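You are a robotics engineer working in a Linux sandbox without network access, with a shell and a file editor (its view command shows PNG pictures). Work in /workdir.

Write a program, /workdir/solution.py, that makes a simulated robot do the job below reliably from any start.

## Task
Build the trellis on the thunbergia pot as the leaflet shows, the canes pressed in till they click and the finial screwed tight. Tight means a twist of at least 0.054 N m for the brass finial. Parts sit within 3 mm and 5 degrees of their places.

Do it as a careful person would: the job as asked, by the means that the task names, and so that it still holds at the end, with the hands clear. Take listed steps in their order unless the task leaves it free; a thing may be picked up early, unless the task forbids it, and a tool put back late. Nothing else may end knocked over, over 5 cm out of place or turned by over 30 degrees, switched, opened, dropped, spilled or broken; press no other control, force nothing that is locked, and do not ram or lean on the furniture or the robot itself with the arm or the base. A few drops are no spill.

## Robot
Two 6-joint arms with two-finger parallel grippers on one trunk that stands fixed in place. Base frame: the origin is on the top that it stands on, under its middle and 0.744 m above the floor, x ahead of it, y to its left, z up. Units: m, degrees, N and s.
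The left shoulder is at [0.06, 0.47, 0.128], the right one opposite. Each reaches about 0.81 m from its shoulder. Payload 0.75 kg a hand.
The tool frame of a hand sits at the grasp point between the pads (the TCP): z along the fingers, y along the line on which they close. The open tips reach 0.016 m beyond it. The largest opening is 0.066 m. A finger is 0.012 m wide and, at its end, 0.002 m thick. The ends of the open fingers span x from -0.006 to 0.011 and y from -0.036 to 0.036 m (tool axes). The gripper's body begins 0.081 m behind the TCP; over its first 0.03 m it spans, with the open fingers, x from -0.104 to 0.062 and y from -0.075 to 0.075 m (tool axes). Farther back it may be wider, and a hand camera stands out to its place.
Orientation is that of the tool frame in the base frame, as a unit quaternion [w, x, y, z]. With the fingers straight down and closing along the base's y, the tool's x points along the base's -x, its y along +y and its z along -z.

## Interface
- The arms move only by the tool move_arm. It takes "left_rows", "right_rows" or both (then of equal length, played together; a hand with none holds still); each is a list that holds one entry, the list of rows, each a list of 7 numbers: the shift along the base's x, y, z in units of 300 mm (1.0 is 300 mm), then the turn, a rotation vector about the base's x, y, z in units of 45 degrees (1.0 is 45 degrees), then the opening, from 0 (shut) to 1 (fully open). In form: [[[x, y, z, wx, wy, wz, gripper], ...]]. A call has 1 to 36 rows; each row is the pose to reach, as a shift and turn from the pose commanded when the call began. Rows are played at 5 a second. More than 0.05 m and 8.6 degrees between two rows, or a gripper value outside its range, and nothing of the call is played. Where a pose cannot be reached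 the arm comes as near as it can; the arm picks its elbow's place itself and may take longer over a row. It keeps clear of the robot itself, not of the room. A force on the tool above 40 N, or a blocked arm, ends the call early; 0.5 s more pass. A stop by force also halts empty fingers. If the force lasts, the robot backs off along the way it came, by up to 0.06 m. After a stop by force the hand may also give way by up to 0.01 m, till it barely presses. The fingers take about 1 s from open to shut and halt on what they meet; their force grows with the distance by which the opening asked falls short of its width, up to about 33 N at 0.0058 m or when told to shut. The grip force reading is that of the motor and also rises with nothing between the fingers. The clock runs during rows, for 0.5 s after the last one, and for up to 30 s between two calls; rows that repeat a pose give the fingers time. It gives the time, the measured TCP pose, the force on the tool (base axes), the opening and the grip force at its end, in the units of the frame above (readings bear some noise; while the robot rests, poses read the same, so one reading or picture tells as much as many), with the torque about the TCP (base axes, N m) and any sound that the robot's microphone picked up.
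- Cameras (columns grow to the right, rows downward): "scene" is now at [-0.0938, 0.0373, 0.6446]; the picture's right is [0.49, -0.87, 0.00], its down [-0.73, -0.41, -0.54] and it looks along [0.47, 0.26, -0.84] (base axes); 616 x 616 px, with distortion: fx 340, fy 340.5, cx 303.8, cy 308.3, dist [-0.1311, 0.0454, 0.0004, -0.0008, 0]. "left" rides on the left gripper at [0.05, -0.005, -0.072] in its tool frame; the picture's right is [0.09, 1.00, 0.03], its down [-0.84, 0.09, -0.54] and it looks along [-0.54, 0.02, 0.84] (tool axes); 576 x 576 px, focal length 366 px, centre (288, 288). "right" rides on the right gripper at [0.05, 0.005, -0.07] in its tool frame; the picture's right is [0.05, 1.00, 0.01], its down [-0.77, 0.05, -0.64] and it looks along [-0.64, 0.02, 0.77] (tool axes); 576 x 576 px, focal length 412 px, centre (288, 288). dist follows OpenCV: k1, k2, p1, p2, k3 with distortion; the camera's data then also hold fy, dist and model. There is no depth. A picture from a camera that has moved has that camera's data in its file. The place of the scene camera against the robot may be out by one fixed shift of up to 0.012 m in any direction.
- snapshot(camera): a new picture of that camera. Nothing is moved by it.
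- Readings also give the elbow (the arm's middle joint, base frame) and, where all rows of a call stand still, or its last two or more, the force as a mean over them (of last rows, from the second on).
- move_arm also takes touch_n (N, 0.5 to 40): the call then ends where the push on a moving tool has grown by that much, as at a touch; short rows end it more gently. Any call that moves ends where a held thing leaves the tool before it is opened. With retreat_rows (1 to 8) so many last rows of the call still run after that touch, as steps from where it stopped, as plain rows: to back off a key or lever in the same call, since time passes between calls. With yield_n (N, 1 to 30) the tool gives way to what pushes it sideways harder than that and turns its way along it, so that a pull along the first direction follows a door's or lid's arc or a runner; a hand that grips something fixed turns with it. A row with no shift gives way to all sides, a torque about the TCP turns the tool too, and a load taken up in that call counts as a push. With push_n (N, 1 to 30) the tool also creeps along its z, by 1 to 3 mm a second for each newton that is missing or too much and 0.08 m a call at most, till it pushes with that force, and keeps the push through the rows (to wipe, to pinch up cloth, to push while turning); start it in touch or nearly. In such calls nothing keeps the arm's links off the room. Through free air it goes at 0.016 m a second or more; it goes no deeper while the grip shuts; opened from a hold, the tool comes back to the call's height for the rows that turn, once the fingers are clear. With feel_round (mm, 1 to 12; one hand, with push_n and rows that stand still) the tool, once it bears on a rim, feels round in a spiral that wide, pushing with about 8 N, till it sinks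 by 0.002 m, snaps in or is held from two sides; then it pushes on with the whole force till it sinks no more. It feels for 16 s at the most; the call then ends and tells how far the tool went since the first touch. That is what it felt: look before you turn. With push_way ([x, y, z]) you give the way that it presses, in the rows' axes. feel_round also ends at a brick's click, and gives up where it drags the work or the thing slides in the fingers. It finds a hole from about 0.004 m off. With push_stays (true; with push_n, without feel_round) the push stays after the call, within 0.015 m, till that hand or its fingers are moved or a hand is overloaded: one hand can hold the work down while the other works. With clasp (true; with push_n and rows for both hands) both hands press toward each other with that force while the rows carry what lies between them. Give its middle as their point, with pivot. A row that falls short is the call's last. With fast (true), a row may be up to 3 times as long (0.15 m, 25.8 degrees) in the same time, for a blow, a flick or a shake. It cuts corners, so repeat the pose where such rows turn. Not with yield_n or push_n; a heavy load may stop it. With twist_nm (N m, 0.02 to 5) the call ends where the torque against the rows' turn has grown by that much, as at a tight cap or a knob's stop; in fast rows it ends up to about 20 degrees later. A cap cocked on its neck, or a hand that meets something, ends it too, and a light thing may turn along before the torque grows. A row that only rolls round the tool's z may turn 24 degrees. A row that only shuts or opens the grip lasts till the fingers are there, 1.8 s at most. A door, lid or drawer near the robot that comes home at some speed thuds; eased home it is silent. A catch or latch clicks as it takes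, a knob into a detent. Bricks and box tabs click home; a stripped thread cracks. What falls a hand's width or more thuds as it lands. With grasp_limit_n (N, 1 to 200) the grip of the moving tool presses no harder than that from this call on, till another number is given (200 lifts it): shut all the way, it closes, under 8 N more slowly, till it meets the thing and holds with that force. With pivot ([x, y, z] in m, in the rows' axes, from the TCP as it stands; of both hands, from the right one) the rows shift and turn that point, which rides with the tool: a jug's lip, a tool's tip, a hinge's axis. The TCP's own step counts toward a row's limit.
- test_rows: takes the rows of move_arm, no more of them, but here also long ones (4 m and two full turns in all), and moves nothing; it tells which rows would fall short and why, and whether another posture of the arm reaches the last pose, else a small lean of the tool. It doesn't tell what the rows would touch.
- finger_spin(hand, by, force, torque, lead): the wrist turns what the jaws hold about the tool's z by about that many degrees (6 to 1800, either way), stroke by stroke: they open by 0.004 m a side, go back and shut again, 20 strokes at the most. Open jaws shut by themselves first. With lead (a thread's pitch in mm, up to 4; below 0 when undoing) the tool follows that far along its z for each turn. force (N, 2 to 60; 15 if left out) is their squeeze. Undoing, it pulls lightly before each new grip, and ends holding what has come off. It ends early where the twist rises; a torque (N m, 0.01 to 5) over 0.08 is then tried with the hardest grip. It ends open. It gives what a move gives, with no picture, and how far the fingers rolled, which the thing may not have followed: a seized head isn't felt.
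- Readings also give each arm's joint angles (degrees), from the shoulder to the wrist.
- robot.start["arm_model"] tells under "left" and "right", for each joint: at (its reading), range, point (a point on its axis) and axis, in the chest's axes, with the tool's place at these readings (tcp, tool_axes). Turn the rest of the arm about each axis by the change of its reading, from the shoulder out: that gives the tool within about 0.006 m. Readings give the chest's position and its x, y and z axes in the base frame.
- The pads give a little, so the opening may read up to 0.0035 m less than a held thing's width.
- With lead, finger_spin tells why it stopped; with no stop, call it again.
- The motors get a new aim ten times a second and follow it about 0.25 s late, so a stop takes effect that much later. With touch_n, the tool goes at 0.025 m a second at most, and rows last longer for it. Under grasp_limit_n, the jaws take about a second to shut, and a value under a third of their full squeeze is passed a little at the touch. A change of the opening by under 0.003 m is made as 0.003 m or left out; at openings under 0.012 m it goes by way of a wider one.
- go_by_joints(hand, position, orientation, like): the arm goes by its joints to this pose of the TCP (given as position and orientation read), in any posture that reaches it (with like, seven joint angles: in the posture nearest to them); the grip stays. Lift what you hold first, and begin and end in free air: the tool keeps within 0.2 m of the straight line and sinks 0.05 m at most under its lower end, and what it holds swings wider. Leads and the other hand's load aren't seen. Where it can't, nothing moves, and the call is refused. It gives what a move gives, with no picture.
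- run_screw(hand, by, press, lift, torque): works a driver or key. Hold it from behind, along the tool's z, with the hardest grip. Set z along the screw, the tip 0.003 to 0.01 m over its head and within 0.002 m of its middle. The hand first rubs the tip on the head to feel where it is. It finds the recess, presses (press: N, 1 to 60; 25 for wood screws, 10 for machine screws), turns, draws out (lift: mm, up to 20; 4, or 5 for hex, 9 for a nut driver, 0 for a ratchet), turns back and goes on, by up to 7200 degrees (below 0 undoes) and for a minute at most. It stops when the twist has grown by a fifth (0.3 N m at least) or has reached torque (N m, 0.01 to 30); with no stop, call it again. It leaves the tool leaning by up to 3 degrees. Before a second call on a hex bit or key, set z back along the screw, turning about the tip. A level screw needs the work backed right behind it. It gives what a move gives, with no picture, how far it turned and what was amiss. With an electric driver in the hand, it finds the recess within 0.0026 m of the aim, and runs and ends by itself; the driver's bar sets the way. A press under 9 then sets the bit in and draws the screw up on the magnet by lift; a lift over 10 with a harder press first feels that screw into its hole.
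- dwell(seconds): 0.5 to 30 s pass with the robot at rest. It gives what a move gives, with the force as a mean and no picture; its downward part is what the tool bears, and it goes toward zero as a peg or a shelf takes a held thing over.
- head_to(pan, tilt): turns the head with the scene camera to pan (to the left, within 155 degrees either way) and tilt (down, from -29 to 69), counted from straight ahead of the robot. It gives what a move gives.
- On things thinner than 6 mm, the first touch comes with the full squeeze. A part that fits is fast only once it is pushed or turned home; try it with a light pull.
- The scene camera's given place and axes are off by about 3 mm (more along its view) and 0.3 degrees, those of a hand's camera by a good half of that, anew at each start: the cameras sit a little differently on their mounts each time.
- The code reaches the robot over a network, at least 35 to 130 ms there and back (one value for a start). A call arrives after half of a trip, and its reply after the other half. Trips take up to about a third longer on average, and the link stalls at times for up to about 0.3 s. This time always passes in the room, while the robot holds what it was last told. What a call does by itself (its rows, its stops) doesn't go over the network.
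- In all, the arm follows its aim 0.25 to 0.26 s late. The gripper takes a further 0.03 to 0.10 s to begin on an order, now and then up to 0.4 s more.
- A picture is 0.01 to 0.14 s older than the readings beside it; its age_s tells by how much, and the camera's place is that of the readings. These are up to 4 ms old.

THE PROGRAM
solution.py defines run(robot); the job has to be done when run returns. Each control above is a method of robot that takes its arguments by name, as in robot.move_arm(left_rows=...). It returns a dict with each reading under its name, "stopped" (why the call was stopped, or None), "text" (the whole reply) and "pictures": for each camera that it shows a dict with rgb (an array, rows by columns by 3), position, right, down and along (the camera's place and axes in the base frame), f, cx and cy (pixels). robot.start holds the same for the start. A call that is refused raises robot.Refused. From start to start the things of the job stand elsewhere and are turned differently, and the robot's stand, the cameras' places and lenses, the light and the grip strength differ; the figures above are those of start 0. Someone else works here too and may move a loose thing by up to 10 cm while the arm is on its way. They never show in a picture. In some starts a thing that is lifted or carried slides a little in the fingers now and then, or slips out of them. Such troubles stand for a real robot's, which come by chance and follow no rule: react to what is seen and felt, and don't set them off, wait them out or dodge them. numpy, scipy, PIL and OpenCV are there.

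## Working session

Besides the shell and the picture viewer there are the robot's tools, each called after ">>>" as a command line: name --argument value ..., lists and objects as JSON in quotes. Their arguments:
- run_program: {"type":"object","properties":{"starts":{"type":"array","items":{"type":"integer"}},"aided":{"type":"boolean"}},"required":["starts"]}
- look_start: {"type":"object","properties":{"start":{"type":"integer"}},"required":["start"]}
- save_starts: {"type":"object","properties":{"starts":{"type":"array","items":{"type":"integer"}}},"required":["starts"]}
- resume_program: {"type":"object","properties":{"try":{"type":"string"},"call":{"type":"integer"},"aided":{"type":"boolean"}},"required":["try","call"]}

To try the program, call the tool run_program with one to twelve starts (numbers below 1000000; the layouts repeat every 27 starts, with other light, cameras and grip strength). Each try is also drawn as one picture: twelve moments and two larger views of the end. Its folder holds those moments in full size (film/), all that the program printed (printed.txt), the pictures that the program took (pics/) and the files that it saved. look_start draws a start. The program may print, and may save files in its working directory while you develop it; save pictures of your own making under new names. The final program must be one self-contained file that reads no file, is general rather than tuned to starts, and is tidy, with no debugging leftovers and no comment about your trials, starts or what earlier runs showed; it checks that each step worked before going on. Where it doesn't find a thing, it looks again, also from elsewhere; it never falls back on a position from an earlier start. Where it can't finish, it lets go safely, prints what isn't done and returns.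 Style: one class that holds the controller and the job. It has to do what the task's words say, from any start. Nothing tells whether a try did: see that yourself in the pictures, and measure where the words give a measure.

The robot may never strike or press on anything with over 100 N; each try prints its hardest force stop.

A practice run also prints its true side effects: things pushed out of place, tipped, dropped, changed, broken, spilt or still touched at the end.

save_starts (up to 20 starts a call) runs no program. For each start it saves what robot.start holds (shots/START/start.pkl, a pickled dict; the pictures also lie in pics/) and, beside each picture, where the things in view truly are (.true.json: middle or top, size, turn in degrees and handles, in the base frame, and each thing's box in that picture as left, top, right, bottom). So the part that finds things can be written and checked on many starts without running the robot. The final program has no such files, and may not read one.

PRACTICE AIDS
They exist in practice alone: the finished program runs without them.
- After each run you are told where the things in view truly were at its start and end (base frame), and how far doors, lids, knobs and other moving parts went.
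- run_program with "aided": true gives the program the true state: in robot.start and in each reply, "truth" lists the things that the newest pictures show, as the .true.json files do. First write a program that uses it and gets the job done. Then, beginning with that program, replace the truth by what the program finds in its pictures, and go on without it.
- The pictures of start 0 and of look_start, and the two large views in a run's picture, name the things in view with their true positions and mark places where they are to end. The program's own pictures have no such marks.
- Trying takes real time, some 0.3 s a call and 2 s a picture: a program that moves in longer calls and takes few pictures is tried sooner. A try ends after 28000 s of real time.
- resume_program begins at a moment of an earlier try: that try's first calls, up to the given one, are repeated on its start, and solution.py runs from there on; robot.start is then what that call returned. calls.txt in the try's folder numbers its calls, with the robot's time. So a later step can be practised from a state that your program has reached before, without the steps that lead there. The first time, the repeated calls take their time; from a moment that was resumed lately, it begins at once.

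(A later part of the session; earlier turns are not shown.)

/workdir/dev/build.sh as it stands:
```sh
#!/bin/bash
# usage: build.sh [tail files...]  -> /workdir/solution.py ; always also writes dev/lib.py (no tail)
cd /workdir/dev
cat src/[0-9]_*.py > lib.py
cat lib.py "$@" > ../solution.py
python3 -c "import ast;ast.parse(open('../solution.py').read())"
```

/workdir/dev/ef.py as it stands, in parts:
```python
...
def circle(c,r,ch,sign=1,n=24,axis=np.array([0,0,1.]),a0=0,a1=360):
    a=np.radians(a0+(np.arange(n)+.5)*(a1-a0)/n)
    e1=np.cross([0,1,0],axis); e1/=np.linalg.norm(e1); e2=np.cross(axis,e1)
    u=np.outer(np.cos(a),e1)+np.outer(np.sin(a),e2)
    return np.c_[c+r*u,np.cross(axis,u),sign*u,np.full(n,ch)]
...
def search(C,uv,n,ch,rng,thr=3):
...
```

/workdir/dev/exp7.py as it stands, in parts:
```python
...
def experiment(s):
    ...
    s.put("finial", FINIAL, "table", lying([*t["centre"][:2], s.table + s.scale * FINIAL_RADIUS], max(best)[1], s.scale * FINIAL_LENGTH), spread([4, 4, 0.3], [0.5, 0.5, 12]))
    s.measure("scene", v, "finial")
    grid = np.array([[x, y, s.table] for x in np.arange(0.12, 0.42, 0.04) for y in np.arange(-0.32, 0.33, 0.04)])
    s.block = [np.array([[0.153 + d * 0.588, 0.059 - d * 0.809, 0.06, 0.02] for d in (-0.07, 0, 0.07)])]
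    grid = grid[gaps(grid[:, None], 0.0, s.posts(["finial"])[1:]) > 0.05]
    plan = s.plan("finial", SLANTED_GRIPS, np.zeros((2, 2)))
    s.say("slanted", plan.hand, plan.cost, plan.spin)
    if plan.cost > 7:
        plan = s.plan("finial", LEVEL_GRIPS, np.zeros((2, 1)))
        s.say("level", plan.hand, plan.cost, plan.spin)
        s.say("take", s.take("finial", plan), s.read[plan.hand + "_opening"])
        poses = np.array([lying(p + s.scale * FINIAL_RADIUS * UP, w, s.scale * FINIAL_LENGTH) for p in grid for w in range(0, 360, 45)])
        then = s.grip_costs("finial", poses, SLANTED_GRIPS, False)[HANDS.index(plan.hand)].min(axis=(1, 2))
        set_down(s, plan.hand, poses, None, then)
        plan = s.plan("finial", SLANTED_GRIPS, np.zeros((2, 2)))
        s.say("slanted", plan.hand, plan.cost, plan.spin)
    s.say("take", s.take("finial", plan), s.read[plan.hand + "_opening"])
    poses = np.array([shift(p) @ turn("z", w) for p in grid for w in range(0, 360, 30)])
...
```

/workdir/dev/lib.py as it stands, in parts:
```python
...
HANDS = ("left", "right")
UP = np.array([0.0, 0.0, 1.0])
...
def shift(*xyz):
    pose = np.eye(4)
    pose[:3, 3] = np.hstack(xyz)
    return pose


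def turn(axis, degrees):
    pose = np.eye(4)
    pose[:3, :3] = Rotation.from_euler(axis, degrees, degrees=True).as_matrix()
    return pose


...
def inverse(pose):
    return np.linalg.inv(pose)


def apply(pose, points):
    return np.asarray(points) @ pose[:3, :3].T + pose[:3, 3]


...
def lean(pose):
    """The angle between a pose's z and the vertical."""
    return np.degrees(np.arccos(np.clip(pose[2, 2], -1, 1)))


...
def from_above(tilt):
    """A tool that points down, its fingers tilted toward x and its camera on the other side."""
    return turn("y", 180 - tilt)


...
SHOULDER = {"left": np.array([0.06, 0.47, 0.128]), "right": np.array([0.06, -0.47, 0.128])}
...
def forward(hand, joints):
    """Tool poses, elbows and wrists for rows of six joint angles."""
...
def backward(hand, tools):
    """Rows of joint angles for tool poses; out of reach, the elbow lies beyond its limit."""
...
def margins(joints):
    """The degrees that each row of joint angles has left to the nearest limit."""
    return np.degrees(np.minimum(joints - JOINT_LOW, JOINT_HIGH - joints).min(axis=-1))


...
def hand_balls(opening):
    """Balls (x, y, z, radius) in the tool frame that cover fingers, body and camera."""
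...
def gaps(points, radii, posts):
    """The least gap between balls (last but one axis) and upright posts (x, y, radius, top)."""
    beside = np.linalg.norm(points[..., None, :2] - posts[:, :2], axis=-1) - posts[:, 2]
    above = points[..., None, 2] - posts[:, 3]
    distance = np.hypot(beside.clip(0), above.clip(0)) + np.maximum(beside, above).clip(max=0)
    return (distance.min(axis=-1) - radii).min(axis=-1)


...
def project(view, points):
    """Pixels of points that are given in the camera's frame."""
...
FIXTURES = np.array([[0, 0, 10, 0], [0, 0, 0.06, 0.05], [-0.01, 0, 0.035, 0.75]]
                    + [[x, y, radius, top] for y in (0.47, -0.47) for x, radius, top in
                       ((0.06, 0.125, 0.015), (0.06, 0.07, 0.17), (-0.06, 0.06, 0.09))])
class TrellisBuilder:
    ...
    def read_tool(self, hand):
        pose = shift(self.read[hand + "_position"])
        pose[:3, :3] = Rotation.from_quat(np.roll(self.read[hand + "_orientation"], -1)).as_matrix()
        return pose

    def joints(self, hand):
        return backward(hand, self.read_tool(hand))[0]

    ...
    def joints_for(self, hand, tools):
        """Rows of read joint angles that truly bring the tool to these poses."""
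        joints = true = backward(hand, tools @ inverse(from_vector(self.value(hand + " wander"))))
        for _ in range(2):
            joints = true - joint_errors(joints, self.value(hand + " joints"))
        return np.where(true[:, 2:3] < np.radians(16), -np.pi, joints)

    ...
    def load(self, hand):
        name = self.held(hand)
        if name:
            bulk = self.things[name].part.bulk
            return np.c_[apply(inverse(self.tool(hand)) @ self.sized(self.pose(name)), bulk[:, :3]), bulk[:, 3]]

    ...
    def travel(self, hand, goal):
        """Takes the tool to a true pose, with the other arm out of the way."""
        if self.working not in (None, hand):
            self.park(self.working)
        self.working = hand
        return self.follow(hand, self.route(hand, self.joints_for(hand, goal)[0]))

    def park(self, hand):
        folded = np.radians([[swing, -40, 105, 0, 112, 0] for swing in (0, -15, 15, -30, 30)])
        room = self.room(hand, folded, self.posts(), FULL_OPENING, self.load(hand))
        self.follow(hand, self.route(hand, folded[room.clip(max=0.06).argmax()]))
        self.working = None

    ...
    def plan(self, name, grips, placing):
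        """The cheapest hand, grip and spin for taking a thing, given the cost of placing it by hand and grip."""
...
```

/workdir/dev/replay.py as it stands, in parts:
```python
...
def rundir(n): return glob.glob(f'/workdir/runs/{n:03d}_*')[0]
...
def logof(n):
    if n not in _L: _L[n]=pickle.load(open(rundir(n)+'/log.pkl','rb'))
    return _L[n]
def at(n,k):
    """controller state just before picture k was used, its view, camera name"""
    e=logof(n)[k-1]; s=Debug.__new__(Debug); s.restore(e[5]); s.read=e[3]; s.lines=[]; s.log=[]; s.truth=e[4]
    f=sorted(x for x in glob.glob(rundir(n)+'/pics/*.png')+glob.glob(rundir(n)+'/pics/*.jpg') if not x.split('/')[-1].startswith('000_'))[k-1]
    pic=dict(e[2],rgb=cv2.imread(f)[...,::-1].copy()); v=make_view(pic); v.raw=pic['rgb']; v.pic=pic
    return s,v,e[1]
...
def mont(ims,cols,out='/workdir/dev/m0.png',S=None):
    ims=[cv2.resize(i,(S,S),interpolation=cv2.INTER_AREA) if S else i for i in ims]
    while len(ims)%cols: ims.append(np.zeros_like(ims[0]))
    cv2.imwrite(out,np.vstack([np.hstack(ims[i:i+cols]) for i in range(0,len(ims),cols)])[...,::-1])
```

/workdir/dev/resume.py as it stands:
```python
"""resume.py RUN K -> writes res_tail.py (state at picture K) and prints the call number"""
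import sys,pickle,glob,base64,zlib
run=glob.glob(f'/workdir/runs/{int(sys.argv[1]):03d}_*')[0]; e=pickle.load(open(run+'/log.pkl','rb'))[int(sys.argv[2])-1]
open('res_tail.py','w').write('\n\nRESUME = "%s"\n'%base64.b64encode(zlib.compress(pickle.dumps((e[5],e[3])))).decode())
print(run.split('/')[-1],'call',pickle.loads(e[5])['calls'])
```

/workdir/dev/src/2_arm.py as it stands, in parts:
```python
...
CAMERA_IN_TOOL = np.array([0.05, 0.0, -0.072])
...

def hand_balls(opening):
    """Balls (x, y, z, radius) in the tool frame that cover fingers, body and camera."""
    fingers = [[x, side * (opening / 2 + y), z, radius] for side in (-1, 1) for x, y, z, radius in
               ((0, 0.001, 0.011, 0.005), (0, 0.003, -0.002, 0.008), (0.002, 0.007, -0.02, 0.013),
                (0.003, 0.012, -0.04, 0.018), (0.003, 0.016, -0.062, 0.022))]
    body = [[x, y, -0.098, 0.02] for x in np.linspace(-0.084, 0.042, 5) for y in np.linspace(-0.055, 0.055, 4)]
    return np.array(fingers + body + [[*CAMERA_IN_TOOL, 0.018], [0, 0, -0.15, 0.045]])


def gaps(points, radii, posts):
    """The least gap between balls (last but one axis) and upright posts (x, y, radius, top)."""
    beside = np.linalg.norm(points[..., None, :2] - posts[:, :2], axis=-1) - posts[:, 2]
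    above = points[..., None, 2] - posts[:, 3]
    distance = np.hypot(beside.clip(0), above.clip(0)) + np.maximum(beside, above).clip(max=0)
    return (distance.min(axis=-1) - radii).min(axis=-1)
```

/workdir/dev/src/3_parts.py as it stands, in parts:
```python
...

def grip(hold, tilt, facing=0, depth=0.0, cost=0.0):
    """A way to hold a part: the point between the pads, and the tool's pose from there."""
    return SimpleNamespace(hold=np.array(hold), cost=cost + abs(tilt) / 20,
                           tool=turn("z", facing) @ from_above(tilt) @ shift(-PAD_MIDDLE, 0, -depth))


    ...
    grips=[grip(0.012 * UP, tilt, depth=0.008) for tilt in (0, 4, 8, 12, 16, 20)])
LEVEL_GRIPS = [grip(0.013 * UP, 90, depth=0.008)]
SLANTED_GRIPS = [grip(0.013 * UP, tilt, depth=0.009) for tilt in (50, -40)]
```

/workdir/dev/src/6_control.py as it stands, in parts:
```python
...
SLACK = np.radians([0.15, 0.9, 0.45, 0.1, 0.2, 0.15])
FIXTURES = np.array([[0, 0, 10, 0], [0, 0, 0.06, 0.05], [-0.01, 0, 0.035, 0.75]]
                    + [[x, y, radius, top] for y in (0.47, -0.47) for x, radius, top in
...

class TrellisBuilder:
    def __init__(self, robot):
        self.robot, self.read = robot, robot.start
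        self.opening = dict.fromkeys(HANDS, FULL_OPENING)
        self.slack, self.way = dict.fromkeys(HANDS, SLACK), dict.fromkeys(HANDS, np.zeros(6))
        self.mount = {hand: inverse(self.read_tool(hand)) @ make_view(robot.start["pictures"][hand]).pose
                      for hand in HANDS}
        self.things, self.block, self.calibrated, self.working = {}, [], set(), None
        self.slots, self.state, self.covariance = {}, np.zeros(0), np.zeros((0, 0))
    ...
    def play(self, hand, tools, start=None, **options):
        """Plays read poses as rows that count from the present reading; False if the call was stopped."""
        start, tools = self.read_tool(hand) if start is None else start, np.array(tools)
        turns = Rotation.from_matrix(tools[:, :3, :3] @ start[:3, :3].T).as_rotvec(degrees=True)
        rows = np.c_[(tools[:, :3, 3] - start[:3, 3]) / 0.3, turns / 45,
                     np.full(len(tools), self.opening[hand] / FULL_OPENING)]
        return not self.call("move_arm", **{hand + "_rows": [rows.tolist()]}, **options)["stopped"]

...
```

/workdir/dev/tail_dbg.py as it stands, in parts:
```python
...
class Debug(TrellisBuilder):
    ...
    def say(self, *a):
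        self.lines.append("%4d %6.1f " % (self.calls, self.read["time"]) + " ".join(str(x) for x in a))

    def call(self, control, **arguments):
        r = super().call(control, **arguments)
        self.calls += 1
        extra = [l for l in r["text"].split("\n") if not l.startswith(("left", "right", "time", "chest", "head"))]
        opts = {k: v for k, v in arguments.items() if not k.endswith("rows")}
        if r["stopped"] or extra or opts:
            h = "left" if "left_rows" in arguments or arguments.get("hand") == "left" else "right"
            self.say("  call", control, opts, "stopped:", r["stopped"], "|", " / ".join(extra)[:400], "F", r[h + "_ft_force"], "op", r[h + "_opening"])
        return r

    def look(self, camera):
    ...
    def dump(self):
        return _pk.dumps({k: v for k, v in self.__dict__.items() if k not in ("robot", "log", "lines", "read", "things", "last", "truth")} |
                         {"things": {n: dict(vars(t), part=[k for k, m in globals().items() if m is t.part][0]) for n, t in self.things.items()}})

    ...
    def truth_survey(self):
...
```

```bash
cd /workdir/dev && cut -c1-1500 ../runs/015*/trace.txt
```

```text
 313  530.4 time: 530.4
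left_position: [0.0776, 0.3191, 0.0588]
left_orientation: [0.012, -0.394, 0.919, 0.004]
left_ft_force: [-0.3, -1.9, 1.5]
left_torque: [0.11, -0.05, 0.0]
left_opening: 0.041
left_gripper_force: 0.1
left_joint angles: [84.8, -30.2, 0.0, 152.2, -1.3, 58.9, 131.8]
left_elbow: [0.0511, 0.569, 0.4171]
left hand out of reach, approached as far as the arm can: row 1 (row 1: the arm would meet the robot's body; short by 0.01 m and 0.0 degrees)
right_position: [0.195, -0.4707, 0.3273]
right_orientation: [0.028, 0.002, 1.0, 0.003]
right_ft_force: [0.9, 0.1, 1.5]
right_torque: [-0.02, -0.09, 0.01]
right_opening: 0.0661
right_gripper_force: 0.0
right_joint angles: [-1.0, -39.8, 0.0, 104.2, 0.5, 112.6, -0.7]
right_elbow: [-0.0862, -0.4672, 0.3971]
left joints allow a turn about the tool's z of: [220.0, -40.0]
chest position: [-0.0, 0.0001, 0.1279]
chest axes: [[1.0, 0.0, 0.0], [0.0, 1.0, 0.0], [0.0, 0.0, 1.0]]
head pan, tilt: [29.4, 57.4]
 313  530.4 {'stopped': None, 'time': 530.4, 'left_position': [0.0776, 0.3191, 0.0588], 'left_orientation': [0.012, -0.394, 0.919, 0.004], 'left_ft_force': [-0.3, -1.9, 1.5], 'left_torque': [0.11, -0.05, 0.0], 'left_opening': 0.041, 'left_gripper_force': 0.1, 'left_joint angles': [84.8, -30.2, 0.0, 152.2, -1.3, 58.9, 131.8], 'left_elbow': [0.0511, 0.569, 0.4171], 'left hand out of reach, approached as far as the arm can': "row 1 (row 1: the arm would meet the robot's body; short by 0.01 m and 0.0 degrees)", 'right_position': [0.195, -0.4707, 0.3273], 'right_orientation': [0.028, 0.002, 1.0, 0.003], 'right_ft_force': [0.9, 0.1, 1.5], 'right_torque': [-0.02, -0.09, 0.01], 'right_opening': 0.0661, 'right_gripper_force': 0.0, 'right_joint angles': [-1.0, -39.8, 0.0, 104.2, 0.5, 112.6, -0.7], 'right_elbow': [-0.0862, -0.4672, 0.3971], "left joints allow a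 turn about the tool's z of": [220.0, -40.0], 'chest position': [-0.0, 0.0001, 0.1279], 'chest axes': [[1.0, 0.0, 0.0], [0.0, 1.0, 0.0], [0.0, 0.0, 1.0]], 'head pan, tilt': [29.4, 57.4]}
 313  530.4 {'stopped': None, 'text': "left hand would fall short: row 1, 2, 3, 4, 5, 6, 7 (row 1: the arm would meet the robot's body; short by 0.006 m and 0.0 degrees; no clear posture reaches the last pose from here; it does with the tool turned by [10.0, 11.0, 0.0] degrees about the base axes)", 'left hand would fall short': "row 1, 2, 3, 4, 5, 6, 7 (row 1: the arm would meet the robot's body; short by 0.006 m and 0.0 degrees; no clear posture reaches the last pose from here; it does with the tool turned by [10.0, 11.0, 0.0] degrees about the base axes)"}
 313  530.4 {'stopped': None, 'text': 'every row is in reach', 'every row is in reach': ''}
 314  530.4 scale 0.9838 table -2.9
 314  530.4 left joints [-0.31  0.14  0.47  1.58 -1.14  0.56 -0.24 -1.33 -0.07] camera [-0.49  0.69 -0.06 -0.11  0.01  0.1 ] slack [0.16 0.62 0.59 0.11 0.2  0.19]
 314  530.4 right joints [0. 0. 0. 0. 0. 0. 0. 0. 0.] camera [0. 0. 0. 0. 0. 0.] slack [0.15 0.9  0.45 0.1  0.2  0.15]
```

```bash
cd /workdir/dev && cat > exp9.py <<'E'


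def experiment(s):
    import re
    for h in HANDS: s.park(h)
    rng, out = np.random.default_rng(0), []
    hand = "left"
    start = s.read_tool(hand)
    while len(out) < 360:
        kind = len(out) % 3
        if kind < 2:
            a = np.radians(rng.uniform(-130, 20)); way = np.array([np.cos(a), np.sin(a), 0]); c = SHOULDER[hand] * [1, 1, 0]; far, near = 0.30, 0.08
        else:
            a = np.radians(rng.uniform(0, 130)); way = np.array([np.cos(a), np.sin(a), 0]); c = np.zeros(3); far, near = 0.24, 0.02
        R = turn("z", rng.uniform(0, 360)) @ from_above(rng.choice([0, 0, 15, 30, 45])) @ turn("z", rng.uniform(0, 360))
        z = rng.choice([0.02, 0.02, 0.075, 0.15])
        tools = np.array([shift(c + r * way + z * UP) @ R for r in np.linspace(far, near, 23)])
        q = backward(hand, tools)
        if (margins(q[:12]) < 0).any() or abs(np.diff(q, axis=0)).max() > 0.5: continue
        keep = np.cumprod(margins(q) > 0).astype(bool); tools, q = tools[keep], q[keep]
        lead = forward(hand, np.linspace(s.joints(hand), q[0], 8)[1:-1])[0]
        T = np.concatenate([lead, tools])
        rows = np.c_[(T[:, :3, 3] - start[:3, 3]) / 0.3, Rotation.from_matrix(T[:, :3, :3] @ start[:3, :3].T).as_rotvec(degrees=True) / 45, np.full(len(T), 0.6)]
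        try:
            text = s.robot.test_rows(left_rows=[rows.tolist()])["text"]
        except s.robot.Refused as e:
            text = "refused " + str(e)
        out.append((kind, q, text))
    _pk.dump(out, open("probe.pkl", "wb"))
E
./build.sh tail_dbg.py exp9.py
```

```text
(no output)
```

>>> run_program --starts '[0]' --aided true

```text
start 0: the program ran to its end; ended at 48 s after 362 calls; force stops 0; side effects: none; picture: runs/016_start0/film.png
truly, at the start (base frame, m): thunbergia pot middle [0.242, 0.285, 0.088], turned -156.0 degrees; trellis hoop middle [0.448, 0.457, 0.012], turned -132.0 degrees; trellis crown middle [0.608, 0.329, 0.028], turned 143.0 degrees; trellis cane middle [0.125, 0.148, 0.045], turned 84.0 degrees; trellis cane middle [0.16, 0.1, 0.045], turned -147.0 degrees; trellis cane middle [0.194, 0.052, 0.045], turned 93.0 degrees; trellis cane middle [0.229, 0.005, 0.045], turned 106.0 degrees; trellis cane middle [0.078, 0.113, 0.045], turned -50.0 degrees; trellis cane middle [0.112, 0.065, 0.045], turned -164.0 degrees; trellis cane middle [0.147, 0.018, 0.045], turned 132.0 degrees; trellis cane middle [0.181, -0.03, 0.045], turned 164.0 degrees; brass finial middle [0.075, 0.318, 0.008], turned 59.0 degrees; cane block middle [0.153, 0.059, 0.007], turned -144.0 degrees
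truly, at the end (base frame, m): thunbergia pot middle [0.242, 0.285, 0.088], turned -156.0 degrees; trellis hoop middle [0.448, 0.457, 0.012], turned -132.0 degrees; trellis crown middle [0.608, 0.329, 0.028], turned 143.0 degrees; trellis cane middle [0.125, 0.148, 0.045], turned 84.0 degrees; trellis cane middle [0.16, 0.1, 0.045], turned -147.0 degrees; trellis cane middle [0.194, 0.052, 0.045], turned 93.0 degrees; trellis cane middle [0.229, 0.005, 0.045], turned 106.0 degrees; trellis cane middle [0.078, 0.113, 0.045], turned -50.0 degrees; trellis cane middle [0.112, 0.065, 0.045], turned -164.0 degrees; trellis cane middle [0.147, 0.018, 0.045], turned 132.0 degrees; trellis cane middle [0.181, -0.03, 0.045], turned 164.0 degrees; brass finial middle [0.075, 0.318, 0.008], turned 59.0 degrees
```

```bash
cd /workdir/dev && cat > t16.py <<'E'
from replay import *
import re,collections
out=pickle.load(open(rundir(16)+'/probe.pkl','rb'))
print(collections.Counter(re.sub(r'[-\d.]+(, )?','',t.split(';')[0]) for k,q,t in out))
res=[]
for kind,q,t in out:
    m=re.search(r'\(row (\d+): ([^;]*);',t)
    if not m: 
        first=None
    else: first=int(m.group(1))-7
    tools,elbow,wrist=forward('left',q)
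    bulk=hand_balls(0.04)
    forearm = elbow[:, None] + np.linspace(0, 1, 6)[:, None] * (wrist - elbow)[:, None]
    pts=np.concatenate([bulk[:, :3] @ np.swapaxes(tools[:, :3, :3], 1, 2) + tools[:, None, :3, 3], forearm], 1)
    room=gaps(pts,np.r_[bulk[:,3],np.full(6,.04)],FIXTURES[1:])
    if first is None: res.append((kind,0,room.min()))
    elif first>0: res.append((kind,1,room[first]))
res=np.array(res)
for kind in ((0,1),(2,)):
    for f in (0,1):
        r=res[np.isin(res[:,0],kind)&(res[:,1]==f),2]*1e3
        print(kind,'fail' if f else 'free',len(r),np.percentile(r,[0,5,25,50,75,95,100]) if len(r) else '')
E
python3 t16.py
```

```text
Counter({"left hand would fall short: row  (row : the arm would meet the robot's body": 243, 'left hand would fall short: row  (row : joint  at its end ( is at the shoulder)': 61, 'every row is in reach': 56})
(0, 1) free 53 [-21.   -20.68 -17.13 -13.    -7.91  -2.7    1.17]
(0, 1) fail 148 [-40.01 -26.89 -11.59   1.84  11.17  24.78  48.25]
(2,) free 3 [-26.3  -23.83 -13.97  -1.63   1.59   4.18   4.82]
(2,) fail 92 [-54.72 -48.39 -41.64 -25.44 -14.39  -2.     8.7 ]
```

```bash
cd /workdir/dev && cat > t17.py <<'E'
from replay import *
import re,collections
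out=pickle.load(open(rundir(16)+'/probe.pkl','rb'))
print([t for k,q,t in out if 'joint' in t][:3])
rows=[]
for kind,q,t in out:
    m=re.search(r'\(row (\d+): ([^;]*);',t)
    if not m or 'body' not in t or kind==2: continue
    first=int(m.group(1))-7
    if first<=0: continue
    tools,elbow,wrist=forward('left',q)
    bulk=hand_balls(0.04)
    pts=bulk[:, :3] @ np.swapaxes(tools[:, :3, :3], 1, 2) + tools[:, None, :3, 3]
    g=np.array([[gaps(pts[first,i:i+1],bulk[i,3],FIXTURES[j:j+1]) for j in range(3,6)] for i in range(len(bulk))])
    i,j=np.unravel_index(g.argmin(),g.shape)
    rows.append((g.min()*1e3,i,j,*(bulk[i,:3]*1e3),*((pts[first,i]-[0.06,.47,0])*1e3),*np.degrees(q[first]),lean(tools[first])))
rows=np.array(sorted(rows,reverse=True)); np.set_printoptions(precision=0,linewidth=200)
print(rows[:45]); print(rows[-25:])
E
python3 t17.py
```

```text
['left hand would fall short: row 7, 8, 9, 10, 11, 12, 13, 14, 15, 16, 17, 18, 19, 20, 21, 22, 23, 24, 25, 26, 27, 28, 29 (row 7: joint 6 at its end (1 is at the shoulder); short by 0.022 m and 65.0 degrees; no clear posture reaches the last pose from here)', 'left hand would fall short: row 6, 7, 8, 9, 10, 11, 12, 13, 14, 15, 16, 17, 18 (row 6: joint 6 at its end (1 is at the shoulder); short by 0.01 m and 49.0 degrees; another posture of the arm reaches the last pose)', 'left hand would fall short: row 7, 8, 9, 10, 11, 12, 13, 14, 15, 16, 17, 18, 19, 20, 21, 22, 23, 24, 25, 26, 27, 28, 29 (row 7: joint 6 at its end (1 is at the shoulder); short by 0.014 m and 72.0 degrees; no clear posture reaches the last pose from here)']
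[[  48.    0.    0.    0.  -21.   11.  -55. -151.   54.  131.    0.  135.  -15.   88.  106.  135.]
 [  40.   30.    1.   50.    0.  -72.   48. -119.  161.   78.  -12.  141.   -1.   82.  -23.  150.]
 [  37.    5.    0.    0.   21.   11.  -30. -140.   53.   90.   -0.  135.   11.   89.  -63.  135.]
 [  34.   25.    1.   10.   55.  -98.  -22. -122.  177.   92.  -16.  144.   19.   77.   57.  150.]
 [  33.   22.    1.   10.  -55.  -98.  120.  -19.  183.   12.  -21.  144.    3.   72.  -93.  165.]
 [  30.   29.    1.   42.   55.  -98.  112.  -34.  188.    4.  -15.  143.   18.   77.   45.  150.]
 [  28.   26.    1.   42.  -55.  -98.  116.  -24.  107.   28.  -19.  155.  -21.   37.  -46.  165.]
 [  25.   17.    1.  -53.   55.  -98.  108.  -40.  118.   36.  -17.  152.   -0.   45.  110.  180.]
 [  25.    7.    0.    2.   27.  -20.  139.  -64.   40.   26.  -17.  152.   -0.   45.   77.  180.]
 [  25.   17.    1.  -53.   55.  -98.   94.   65.  118.  -19.  -17.  152.    0.   45.  110.  180.]
 [  24.   17.    1.  -53.   55.  -98.  100.  -56.  118.   44.  -17.  152.    0.   45.  110.  180.]
 [  23.   29.    1.   42.   55.  -98.   88.   70.  174.  -45.  -16.  144.   23.   75.   23.  150.]
 [  23.   17.    1.  -53.   55.  -98.  106.   39.  141.  -14.  -10.  146.   28.   82.   67.  135.]
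 [  22.   26.    1.   42.  -55.  -98.  -39. -105.   99.   91.  -28.  162.   -7.   32.   -6.  165.]
 [  21.   29.    1.   42.   55.  -98.   92.  -62.  118.   30.  -17.  152.    0.   45.   59.  180.]
 [  21.    5.    0.    0.   21.   11.  138.  -61.   14.   39.  -10.  148.  -11.   55.   80.  165.]
 [  20.   29.    2.   42.   55.  -98. -101.  -98.   61.  141.    2.  150.  -45.   62.  150.  135.]
 [  18.    0.    0.    0.  -21.   11.   53. -137.   21.   29.   -8.  152.   26.   60.  -60.  150.]
 [  17.    6.    0.    0.   23.   -2.  112. -100.   20.   20.   -4.  147.   25.   61.   22.  150.]
 [  17.   14.    0.  -53.  -55.  -98.   99. -120.   36.   58.   -5.  159.  -67.   50.    3.  135.]
 [  16.    1.    0.    0.  -23.   -2.  147.   13.   22.   -7.  -19.  154.    0.   45.  -74.  180.]
 [  16.   29.    2.   42.   55.  -98. -104.  -91.  104.  116.  -23.  158.    5.   30.   94.  165.]
 [  16.    1.    0.    0.  -23.   -2.  146.   19.   22.   -9.  -19.  154.   -0.   45.  -79.  180.]
 [  16.    1.    0.    0.  -23.   -2.  136.  -57.   22.   21.  -19.  154.    0.   45.  -79.  180.]
 [  15.    1.    0.    0.  -23.   -2.  109.  -99.   22.   44.  -19.  154.    0.   45. -100.  180.]
 [  15.    6.    0.    0.   23.   -2.  102. -106.   22.   45.  -19.  154.   -0.   45.   97.  180.]
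 [  15.    1.    0.    0.  -23.   -2.  147.  -11.   22.    5.  -19.  154.    0.   45.  -96.  180.]
 [  15.    6.    0.    0.   23.   -2.  115.  -92.   22.   39.  -19.  154.    0.   45.   85.  180.]
 [  15.    6.    0.    0.   23.   -2.  147.    5.   22.   -2.  -19.  154.   -0.   45.   88.  180.]
 [  13.   26.    1.   42.  -55.  -98.   98.  -32.   70.   16.  -27.  167.  -50.   23.   27.  150.]
 [  12.   29.    1.   42.   55.  -98.  102.   10.  118.    1.  -19.  154.    0.   45.   43.  180.]
 [  12.   14.    0.  -53.  -55.  -98.  102. -110.   36.   53.   -8.  163.  -82.   43.   11.  135.]
 [  12.   17.    1.  -53.   55.  -98.   75.  -70.  118.   58.  -19.  154.   -0.   45.  113.  180.]
 [  12.   29.    1.   42.   55.  -98.  102.   -8.  111.   34.  -14.  157.  -41.   49.   81.  150.]
 [  12.   30.    0.   50.    0.  -72.  -54. -113.   45.   84.   -9.  164.   68.   50. -105.  135.]
 [  11.   29.    1.   42.   55.  -98.  -57.  -83.  173.  108.  -31.  149.   -0.   62.   77.  180.]
 [  11.   10.    1.  -84.  -55.  -98.   50.  -88.   86.   46.   -9.  153.  -33.   56.  -75.  150.]
 [  11.    0.    0.    0.  -21.   11.  116.  -80.   14.   29.  -10.  147.    1.   58.  -56.  165.]
 [  11.   17.    1.  -53.   55.  -98.  100.  -16.  170.   52.  -18.  154.  -45.   70.  151.  135.]
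 [  11.   29.    1.   42.   55.  -98.   93.   41.  111.    7.  -27.  161.  -20.   38.   42.  165.]
 [  11.   26.    1.   42.  -55.  -98.  -47.  -90.  118.  120.  -19.  154.   -0.   45.  -56.  180.]
 [  10.   17.    1.  -53.   55.  -98.   91.  -42.  173.   46.  -31.  149.   -0.   62.  105.  180.]
 [  10.   30.    1.   50.    0.  -72.  -69.  -69.  150.  149.  -21.  148.  -20.   77.   27.  150.]
 [  10.   29.    1.   42.   55.  -98.   -9.  -97.  181.  103.  -25.  147.    8.   72.   27.  165.]
 [   9.   26.    1.   42.  -55.  -98.   44.  -89.   97.   56.  -12.  155.   36.   53. -111.  150.]]
[[ -17.   12.    1.  -84.   18.  -98.   44.   21.  173.   -5.  -39.  154.    0.   66.  156.  180.]
 [ -17.   13.    1.  -84.   55.  -98.    2.  -62.  173.  117.  -34.  151.    0.   63.  130.  180.]
 [ -17.   12.    1.  -84.   18.  -98.    5.  -53.  173.  112.  -39.  154.   -0.   66.  151.  180.]
 [ -17.   10.    1.  -84.  -55.  -98.   33.    7.  173.   13.  -39.  154.    0.   66. -155.  180.]
 [ -17.   12.    1.  -84.   18.  -98.   46.    0.  173.   12.  -39.  154.   -0.   66.  161.  180.]
 [ -17.   10.    1.  -84.  -55.  -98.   35.  -36.  173.   15.  -37.  152.    0.   64. -132.  180.]
 [ -17.    8.    1.    3.   32.  -40.   30.  -59.  171.  105.  -36.  148.  -28.  103.  157.  135.]
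 [ -18.   26.    1.   42.  -55.  -98.   29.  -66.  153.   55.  -44.  157.  -14.   58.  -15.  165.]
 [ -19.   26.    1.   42.  -55.  -98.   64.   -6.  171.  -18.  -29.  154.   26.   74.  -77.  150.]
 [ -20.    6.    1.    0.   23.   -2.   55.  -21.  158.  -32.  -29.  145.   19.  106.   50.  135.]
 [ -20.    4.    1.    3.  -36.  -62.   72.    8.  168.   75.  -77.  160.  -45.  101.    8.  135.]
 [ -20.   13.    1.  -84.   55.  -98.   61.  -34.  118.   54.  -22.  156.    0.   46.  130.  180.]
 [ -20.    0.    0.    0.  -21.   11.  105.   12.   -0.  -27.    4.  146.   15.   73.  132.  135.]
 [ -21.    1.    1.    0.  -23.   -2.    6.  -57.  148.  121.  -61.  148.  -15.   95.  -44.  165.]
 [ -22.    7.    1.    2.   27.  -20.   45.  -25.  161.  -23.  -51.  149.   22.  103.   14.  150.]
 [ -23.   17.    1.  -53.   55.  -98.   16.  -65.  166.   89.  -36.  153.  -17.   63.  150.  165.]
 [ -26.   27.    1.   42.  -18.  -98.    1.  -64.  158.   86.  -53.  160.   -8.   60.    2.  165.]
 [ -28.   13.    1.  -84.   55.  -98.   53.   11.  162.   13.  -35.  153.   16.   67.  110.  165.]
 [ -28.   30.    1.   50.    0.  -72.   12.  -59.  147.   80.  -45.  156.   -0.   69.   -3.  180.]
 [ -28.   13.    1.  -84.   55.  -98.   60.   17.  118.   -3.  -22.  156.   -0.   46.  139.  180.]
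 [ -30.   13.    1.  -84.   55.  -98.   49.  -34.  118.   40.  -22.  156.   -0.   46.  144.  180.]
 [ -31.   10.    1.  -84.  -55.  -98.   59.   -4.   91.   16.  -27.  161.  -11.   33. -138.  165.]
 [ -33.   10.    1.  -84.  -55.  -98.   44.  -36.  126.   38.  -19.  155.   40.   74.  148.  135.]
 [ -36.   13.    1.  -84.   55.  -98.   -9.  -54.  130.   95.  -18.  155.   13.   54.  130.  165.]
 [ -40.   13.    1.  -84.   55.  -98.   38.  -32.  118.   35.  -24.  158.    0.   47.  150.  180.]]
```

```bash
cd /workdir/dev && cat > exp10.py <<'E'


def experiment(s):
    s.truth_survey()
    for h in HANDS: s.park(h)
    s.call("head_to", pan=35, tilt=30)
    v = s.look("scene"); cam = v.pose
    c = apply(cam, [0, 0, 0.33])
    hand = "left"
    s.opening[hand] = 0.04
    for axis, sign in ((1, 1), (0, 1), (0, -1), (2, -1)):
        cands = []
        for a in range(0, 360, 10):
            for sg in ((1, -1) if axis == 1 else (sign,)):
                R = np.eye(4); d = cam[:3, 2] * sg; u = np.cos(np.radians(a)) * cam[:3, 0] + np.sin(np.radians(a)) * cam[:3, 1]
                R[:3, axis], R[:3, (axis + 1) % 3] = d, u; R[:3, (axis + 2) % 3] = np.cross(d, u)
                cands.append(shift(c) @ R @ shift(0, 0, 0.1))
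        cands = np.array(cands); m = margins(s.joints_for(hand, cands))
        s.say(axis, sign, m.max())
        if m.max() > 0:
            s.travel(hand, cands[m.argmax()]); s.look("scene")
E
./build.sh tail_dbg.py exp10.py
```

```text
(no output)
```

>>> run_program --starts '[0]' --aided true

```text
start 0: the program ran to its end; ended at 24 s after 11 calls; force stops 0; side effects: none; picture: runs/017_start0/film.png
truly, at the start (base frame, m): thunbergia pot middle [0.242, 0.285, 0.088], turned -156.0 degrees; trellis hoop middle [0.448, 0.457, 0.012], turned -132.0 degrees; trellis crown middle [0.608, 0.329, 0.028], turned 143.0 degrees; trellis cane middle [0.125, 0.148, 0.045], turned 84.0 degrees; trellis cane middle [0.16, 0.1, 0.045], turned -147.0 degrees; trellis cane middle [0.194, 0.052, 0.045], turned 93.0 degrees; trellis cane middle [0.229, 0.005, 0.045], turned 106.0 degrees; trellis cane middle [0.078, 0.113, 0.045], turned -50.0 degrees; trellis cane middle [0.112, 0.065, 0.045], turned -164.0 degrees; trellis cane middle [0.147, 0.018, 0.045], turned 132.0 degrees; trellis cane middle [0.181, -0.03, 0.045], turned 164.0 degrees; brass finial middle [0.075, 0.318, 0.008], turned 59.0 degrees; cane block middle [0.153, 0.059, 0.007], turned -144.0 degrees
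truly, at the end (base frame, m): thunbergia pot middle [0.242, 0.285, 0.088], turned -156.0 degrees; trellis hoop middle [0.448, 0.457, 0.012], turned -132.0 degrees; trellis crown middle [0.608, 0.329, 0.028], turned 143.0 degrees; trellis cane middle [0.125, 0.148, 0.045], turned 84.0 degrees; trellis cane middle [0.16, 0.1, 0.045], turned -147.0 degrees; trellis cane middle [0.194, 0.052, 0.045], turned 93.0 degrees; trellis cane middle [0.229, 0.005, 0.045], turned 106.0 degrees; trellis cane middle [0.078, 0.113, 0.045], turned -50.0 degrees; trellis cane middle [0.112, 0.065, 0.045], turned -164.0 degrees; trellis cane middle [0.147, 0.018, 0.045], turned 132.0 degrees; trellis cane middle [0.181, -0.03, 0.045], turned 164.0 degrees; brass finial middle [0.075, 0.318, 0.008], turned 59.0 degrees
```

```bash
cd /workdir/dev && cut -c1-200 ../runs/017*/trace.txt; cat > t18.py <<'E'
from replay import *
ims=[]
for k in range(2,len(logof(17))+1):
    s,v,c=at(17,k)
    T=inverse(v.pose)@s.read_tool('left')
    Z=2.5; cen=project(v,apply(T,[0,0,-0.08])); x0,y0=(cen-160).astype(int)
    im=cv2.resize(v.raw[y0:y0+320,x0:x0+320],None,fx=Z,fy=Z,interpolation=cv2.INTER_CUBIC)
    im=(255*(im/255.)**0.6).astype(np.uint8)
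    P=lambda p:tuple(np.int32((project(v,apply(T,p))-[x0,y0]+.5)*Z))
    ax=np.abs(T[2,:3]).argmax(); a,b=[i for i in range(3) if i!=ax]
    rng={0:np.arange(-.12,.081,.02),1:np.arange(-.08,.081,.02),2:np.arange(-.2,.021,.02)}
    for u in rng[a]:
        for w in rng[b]:
            p=np.zeros(3); p[2]=-0.1; p[a],p[b]=u,w
            cv2.circle(im,P(p),2,(255,255,0) if abs(u)>1e-6 and abs(w)>1e-6 else (255,0,0),-1)
    for d,val in ((a,rng[a][-1]),(b,rng[b][0])):
        p=np.zeros(3); p[2]=-0.1*(ax==2); p[d]=val; cv2.putText(im,'%s=%.0f'%('xyz'[d],val*1e3),P(p),0,0.6,(0,255,255),2)
    ims.append(im)
mont(ims,2)
E
python3 t18.py
```

```text
   3    7.3   call head_to {'pan': 35, 'tilt': 30} stopped: None |  F [1.7, 0.7, 2.2] op 0.0661
   4    7.3 1 1 51.643365164264786
   6   12.0 0 1 51.64336516426474
   8   16.1 0 -1 51.31886291813002
  11   23.5 2 -1 -5.434434834479912
  11   23.5 scale 0.9700 table -5.0
  11   23.5 left joints [0. 0. 0. 0. 0. 0. 0. 0. 0.] camera [0. 0. 0. 0. 0. 0.] slack [0.15 0.9  0.45 0.1  0.2  0.15]
  11   23.5 right joints [0. 0. 0. 0. 0. 0. 0. 0. 0.] camera [0. 0. 0. 0. 0. 0.] slack [0.15 0.9  0.45 0.1  0.2  0.15]
```

View /workdir/dev/m0.png

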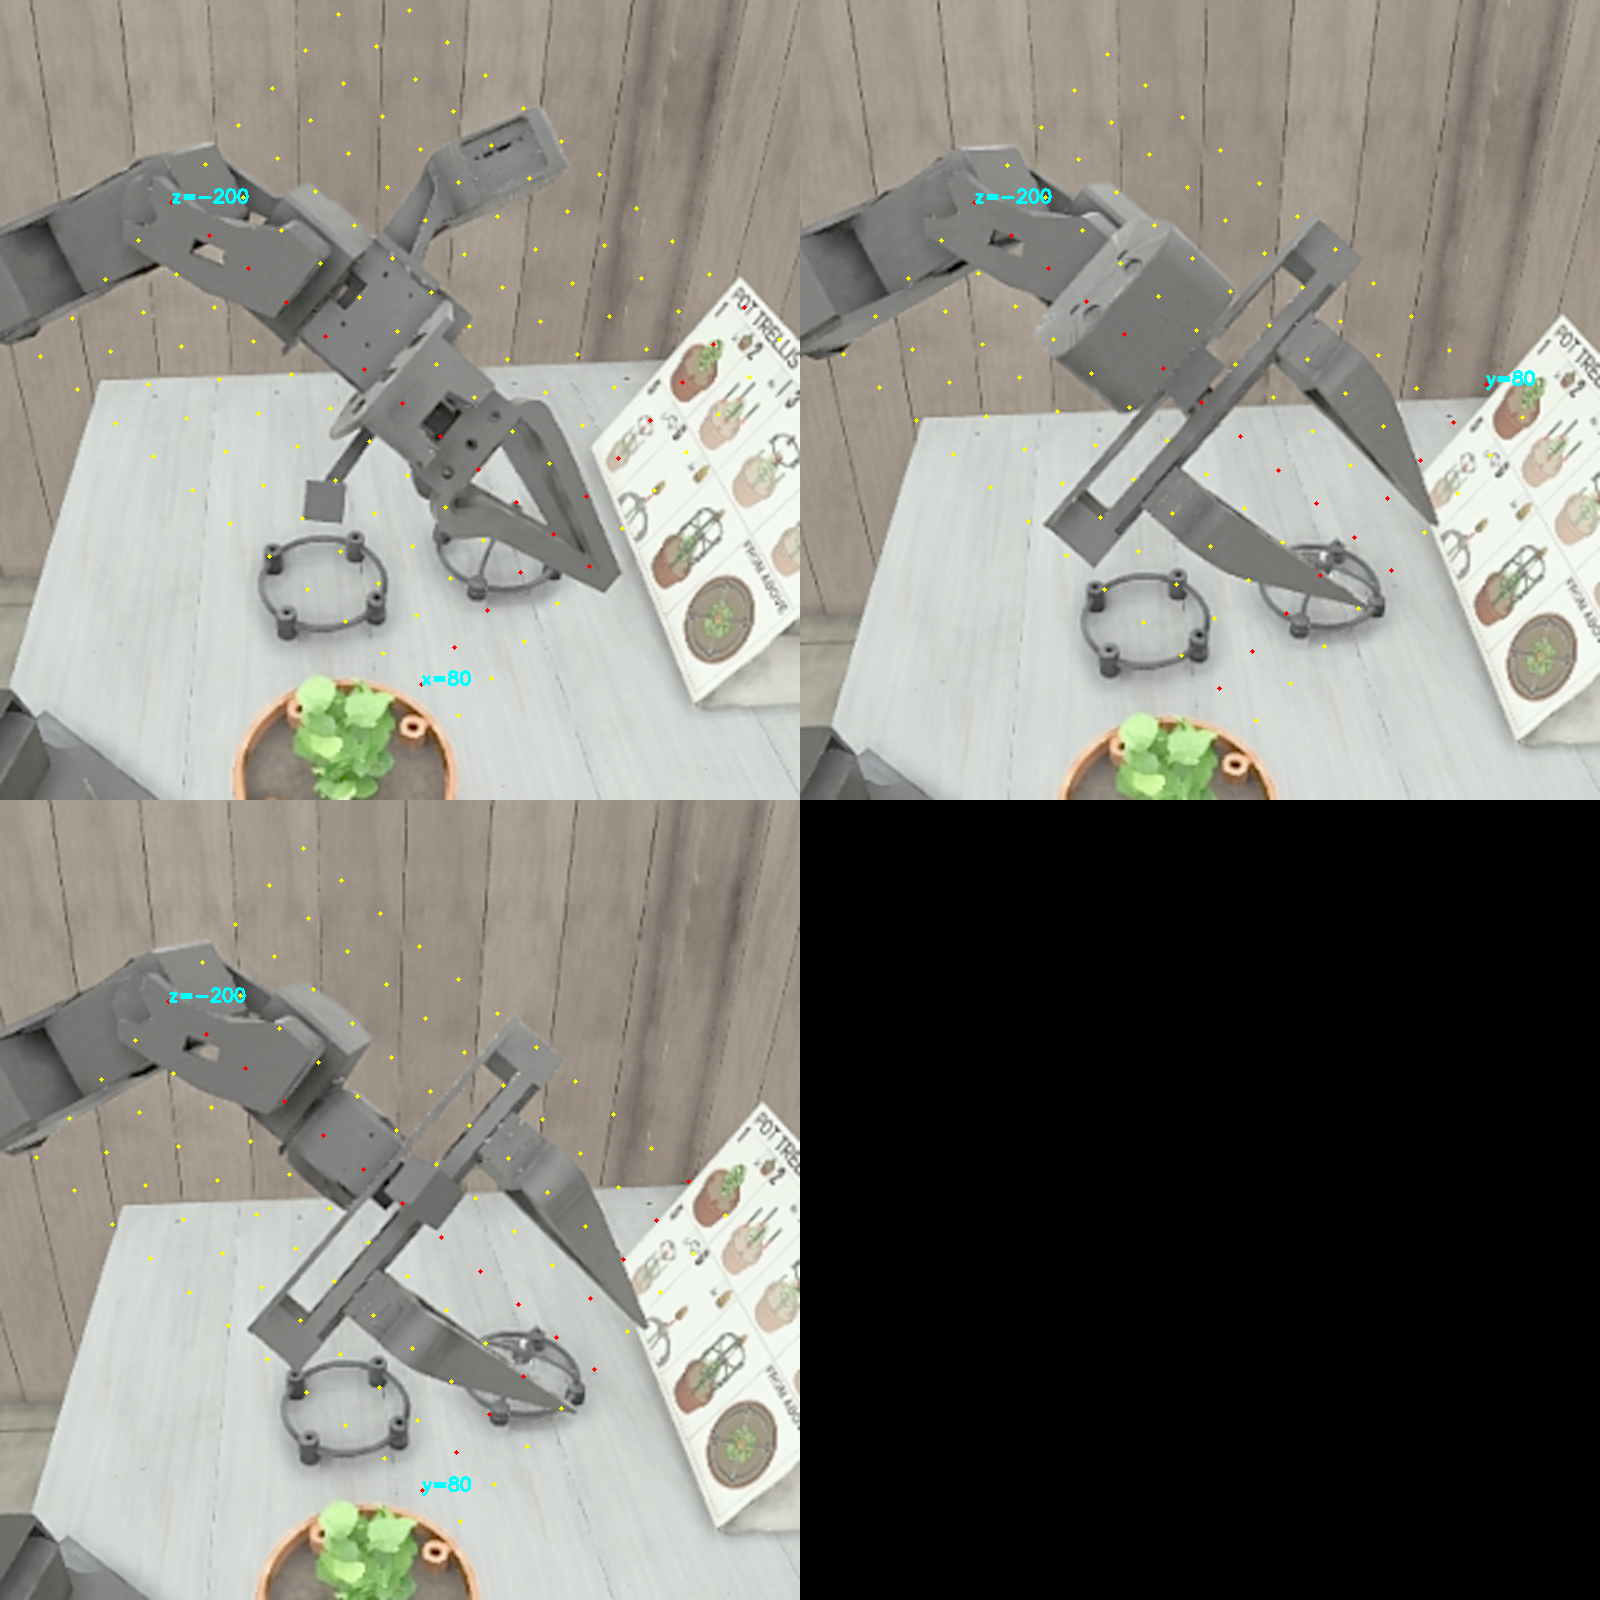

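```bash
cd /workdir/dev && python3 - <<'E'
p='src/2_arm.py'; s=open(p).read()
a=s.index("def hand_balls"); b=s.index("def gaps")
s=s[:a]+'''def hand_balls(opening):
    """Balls (x, y, z, radius) in the tool frame that cover fingers, rail, camera, housing and wrist."""
    fingers = [[x, side * (opening / 2 + y), z, radius] for side in (-1, 1) for x, y, z, radius in
               ((0.001, 0.001, 0.011, 0.005), (0.002, 0.003, -0.002, 0.009), (0.003, 0.007, -0.02, 0.014),
                (-0.006, 0.013, -0.04, 0.013), (0.013, 0.013, -0.04, 0.013),
                (-0.012, 0.02, -0.062, 0.015), (0.019, 0.02, -0.062, 0.015))]
    rail = [[x, y, -0.094, 0.019] for x in (-0.014, 0.014) for y in np.linspace(-0.062, 0.062, 6)]
    return np.array(fingers + rail + [[*CAMERA_IN_TOOL, 0.015], [-0.085, 0, -0.118, 0.034], [-0.05, 0, -0.135, 0.028],
                                      [0, 0, -0.14, 0.042]])


'''+s[b:]
open(p,'w').write(s)
E
./build.sh tail_dbg.py; cat > t19.py <<'E'
from replay import *
import re
from scipy.optimize import differential_evolution
out=pickle.load(open(rundir(16)+'/probe.pkl','rb'))
bulk=hand_balls(0.04); R=np.r_[bulk[:,3],np.full(6,.04)]
def P(q):
    tools,elbow,wrist=forward('left',q)
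    forearm = elbow[:, None] + np.linspace(0, 1, 6)[:, None] * (wrist - elbow)[:, None]
    return np.concatenate([bulk[:, :3] @ np.swapaxes(tools[:, :3, :3], 1, 2) + tools[:, None, :3, 3], forearm], 1)
D={0:[[],[],[]],1:[[],[],[]]}
for kind,q,t in out:
    m=re.search(r'\(row (\d+): ([^;]*);',t)
    if m and 'body' not in t: continue
    d=D[int(kind==2)]
    if not m: d[0].append(q[-1]); continue
    f=int(m.group(1))-7
    if f>0: d[1].append((q[f]+q[f-1])/2)
free,edge=P(np.array(D[0][0])),P(np.array(D[0][1])); Q=np.array(D[0][1])
def posts(p): return np.array([[0.06+p[6],.47,p[0],p[1]],[0.06,.47,p[2],p[3]],[-0.06,.47,p[4],p[5]]])
def cost(p):
    a,b=gaps(free,R,posts(p)),gaps(edge,R,posts(p))
    return np.minimum(abs(b),0.03).sum()+(-a).clip(0,0.03).sum()
r=differential_evolution(cost,[(0.08,.16),(0,.09),(.03,.12),(.08,.3),(.03,.12),(0,.15),(-.03,.03)],seed=0,maxiter=60,popsize=10)
print(r.x*1e3,r.fun); b=gaps(edge,R,posts(r.x))*1e3
print(np.percentile(b,[0,5,25,50,75,95,100]),np.percentile(gaps(free,R,posts(r.x))*1e3,[0,5,25,50]))
print(np.c_[b,np.degrees(Q)][np.argsort(-b)[:12]].round())
edge=P(np.array(D[1][1]))
def posts2(p): return np.array([[0,0,p[0],p[1]],[p[3],p[4],p[2],0.75]])
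r=differential_evolution(lambda p:np.minimum(abs(gaps(edge,R,posts2(p))),0.03).sum(),[(0.02,.1),(0,.1),(.01,.06),(-.03,.03),(-.03,.03)],seed=0,maxiter=60,popsize=10)
print(r.x*1e3, np.percentile(gaps(edge,R,posts2(r.x))*1e3,[0,5,25,50,75,95,100]))
E
python3 t19.py
```

```text
[ 93.95  31.49 119.09  82.7   60.98 102.27 -25.39] 1.0513072203914526
[-18.99 -13.61  -4.62   0.06   5.11  45.82  51.31] [38.82 40.83 45.42 49.31]
[[  51.   45.  -60.  147.  -15.   93.  -94.]
 [  51.  105.  -62.  152.  -29.   97.  -64.]
 [  50.  103.  -35.  148.  -29.  102.  155.]
 [  50.   85.  -53.  146.  -13.   95.  -89.]
 [  49.  -30.  -29.  144.   20.  105.   51.]
 [  48.  118.  -60.  147.  -15.   93.  -46.]
 [  47.  -21.  -50.  148.   22.  102.   16.]
 [  46.  -32.  -32.  146.   25.  104.   69.]
 [  45.  -67.  -65.  152.   30.   91. -131.]
 [  44.  134.  -50.  148.  -23.  102.   75.]
 [  41.   61.  -76.  160.  -44.   91.   -1.]
 [  12.  -44.  -16.  144.   23.   74.   23.]]
[ 51.97  70.84  10.   -27.95   1.95] [-17.18 -14.04  -5.75  -0.39   3.02  14.8   29.52]
```

```bash
cd /workdir/dev && python3 - <<'E'
p='src/6_control.py'; s=open(p).read()
a=s.index("FIXTURES ="); b=s.index("class TrellisBuilder")
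s=s[:a]+'''FIXTURES = np.array([[0, 0, 10, 0], [0, 0, 0.052, 0.072], [-0.02, 0, 0.025, 0.75]]
                    + [[x, y, radius, top] for y in (0.47, -0.47) for x, radius, top in
                       ((0.06, 0.118, 0.085), (0.06, 0.06, 0.18), (-0.06, 0.06, 0.105))])


'''+s[b:]
s=s.replace('''        return not self.call("move_arm", **{hand + "_rows": [rows.tolist()]}, **options)["stopped"]''','''        reply = self.call("move_arm", **{hand + "_rows": [rows.tolist()]}, **options)
        return not reply["stopped"] and "out of reach" not in reply["text"]''')
open(p,'w').write(s)
p='src/3_parts.py'; s=open(p).read()
s=s.replace('''def grip(hold, tilt, facing=0, depth=0.0, cost=0.0):''','''def grip(hold, tilt, facing=0, depth=0.0, best=0):''').replace("cost=cost + abs(tilt) / 20,","cost=abs(tilt - best) / 20,")
a=s.index("LEVEL_GRIPS =")
s=s[:a]+'''LEVEL_GRIPS = [grip(0.013 * UP, side * tilt, depth=0.008, best=side * 90) for side in (1, -1)
               for tilt in (90, 75, 105, 60, 120)]
SLANTED_GRIPS = [grip(0.013 * UP, tilt, depth=0.009, best=tilt) for tilt in (48, -42)]
'''
open(p,'w').write(s)
p='tail_dbg.py'; s=open(p).read()
s=s.replace('''if not l.startswith(("left", "right", "time", "chest", "head"))]''','''if not l.startswith(("left_", "right_", "time", "chest", "head")) and "joints allow" not in l]''')
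open(p,'w').write(s)
p='exp7.py'; s=open(p).read()
s=s.replace("np.zeros((2, 1))","np.zeros((2, len(LEVEL_GRIPS)))").replace('''s.say("level", plan.hand, plan.cost, plan.spin)''','''s.say("level", plan.hand, plan.cost, plan.spin, plan.grip.cost)''')
open(p,'w').write(s)
E
python3 resume.py 13 75; ./build.sh tail_dbg.py res_tail.py exp7.py
```

```text
013_start0 call 305
```

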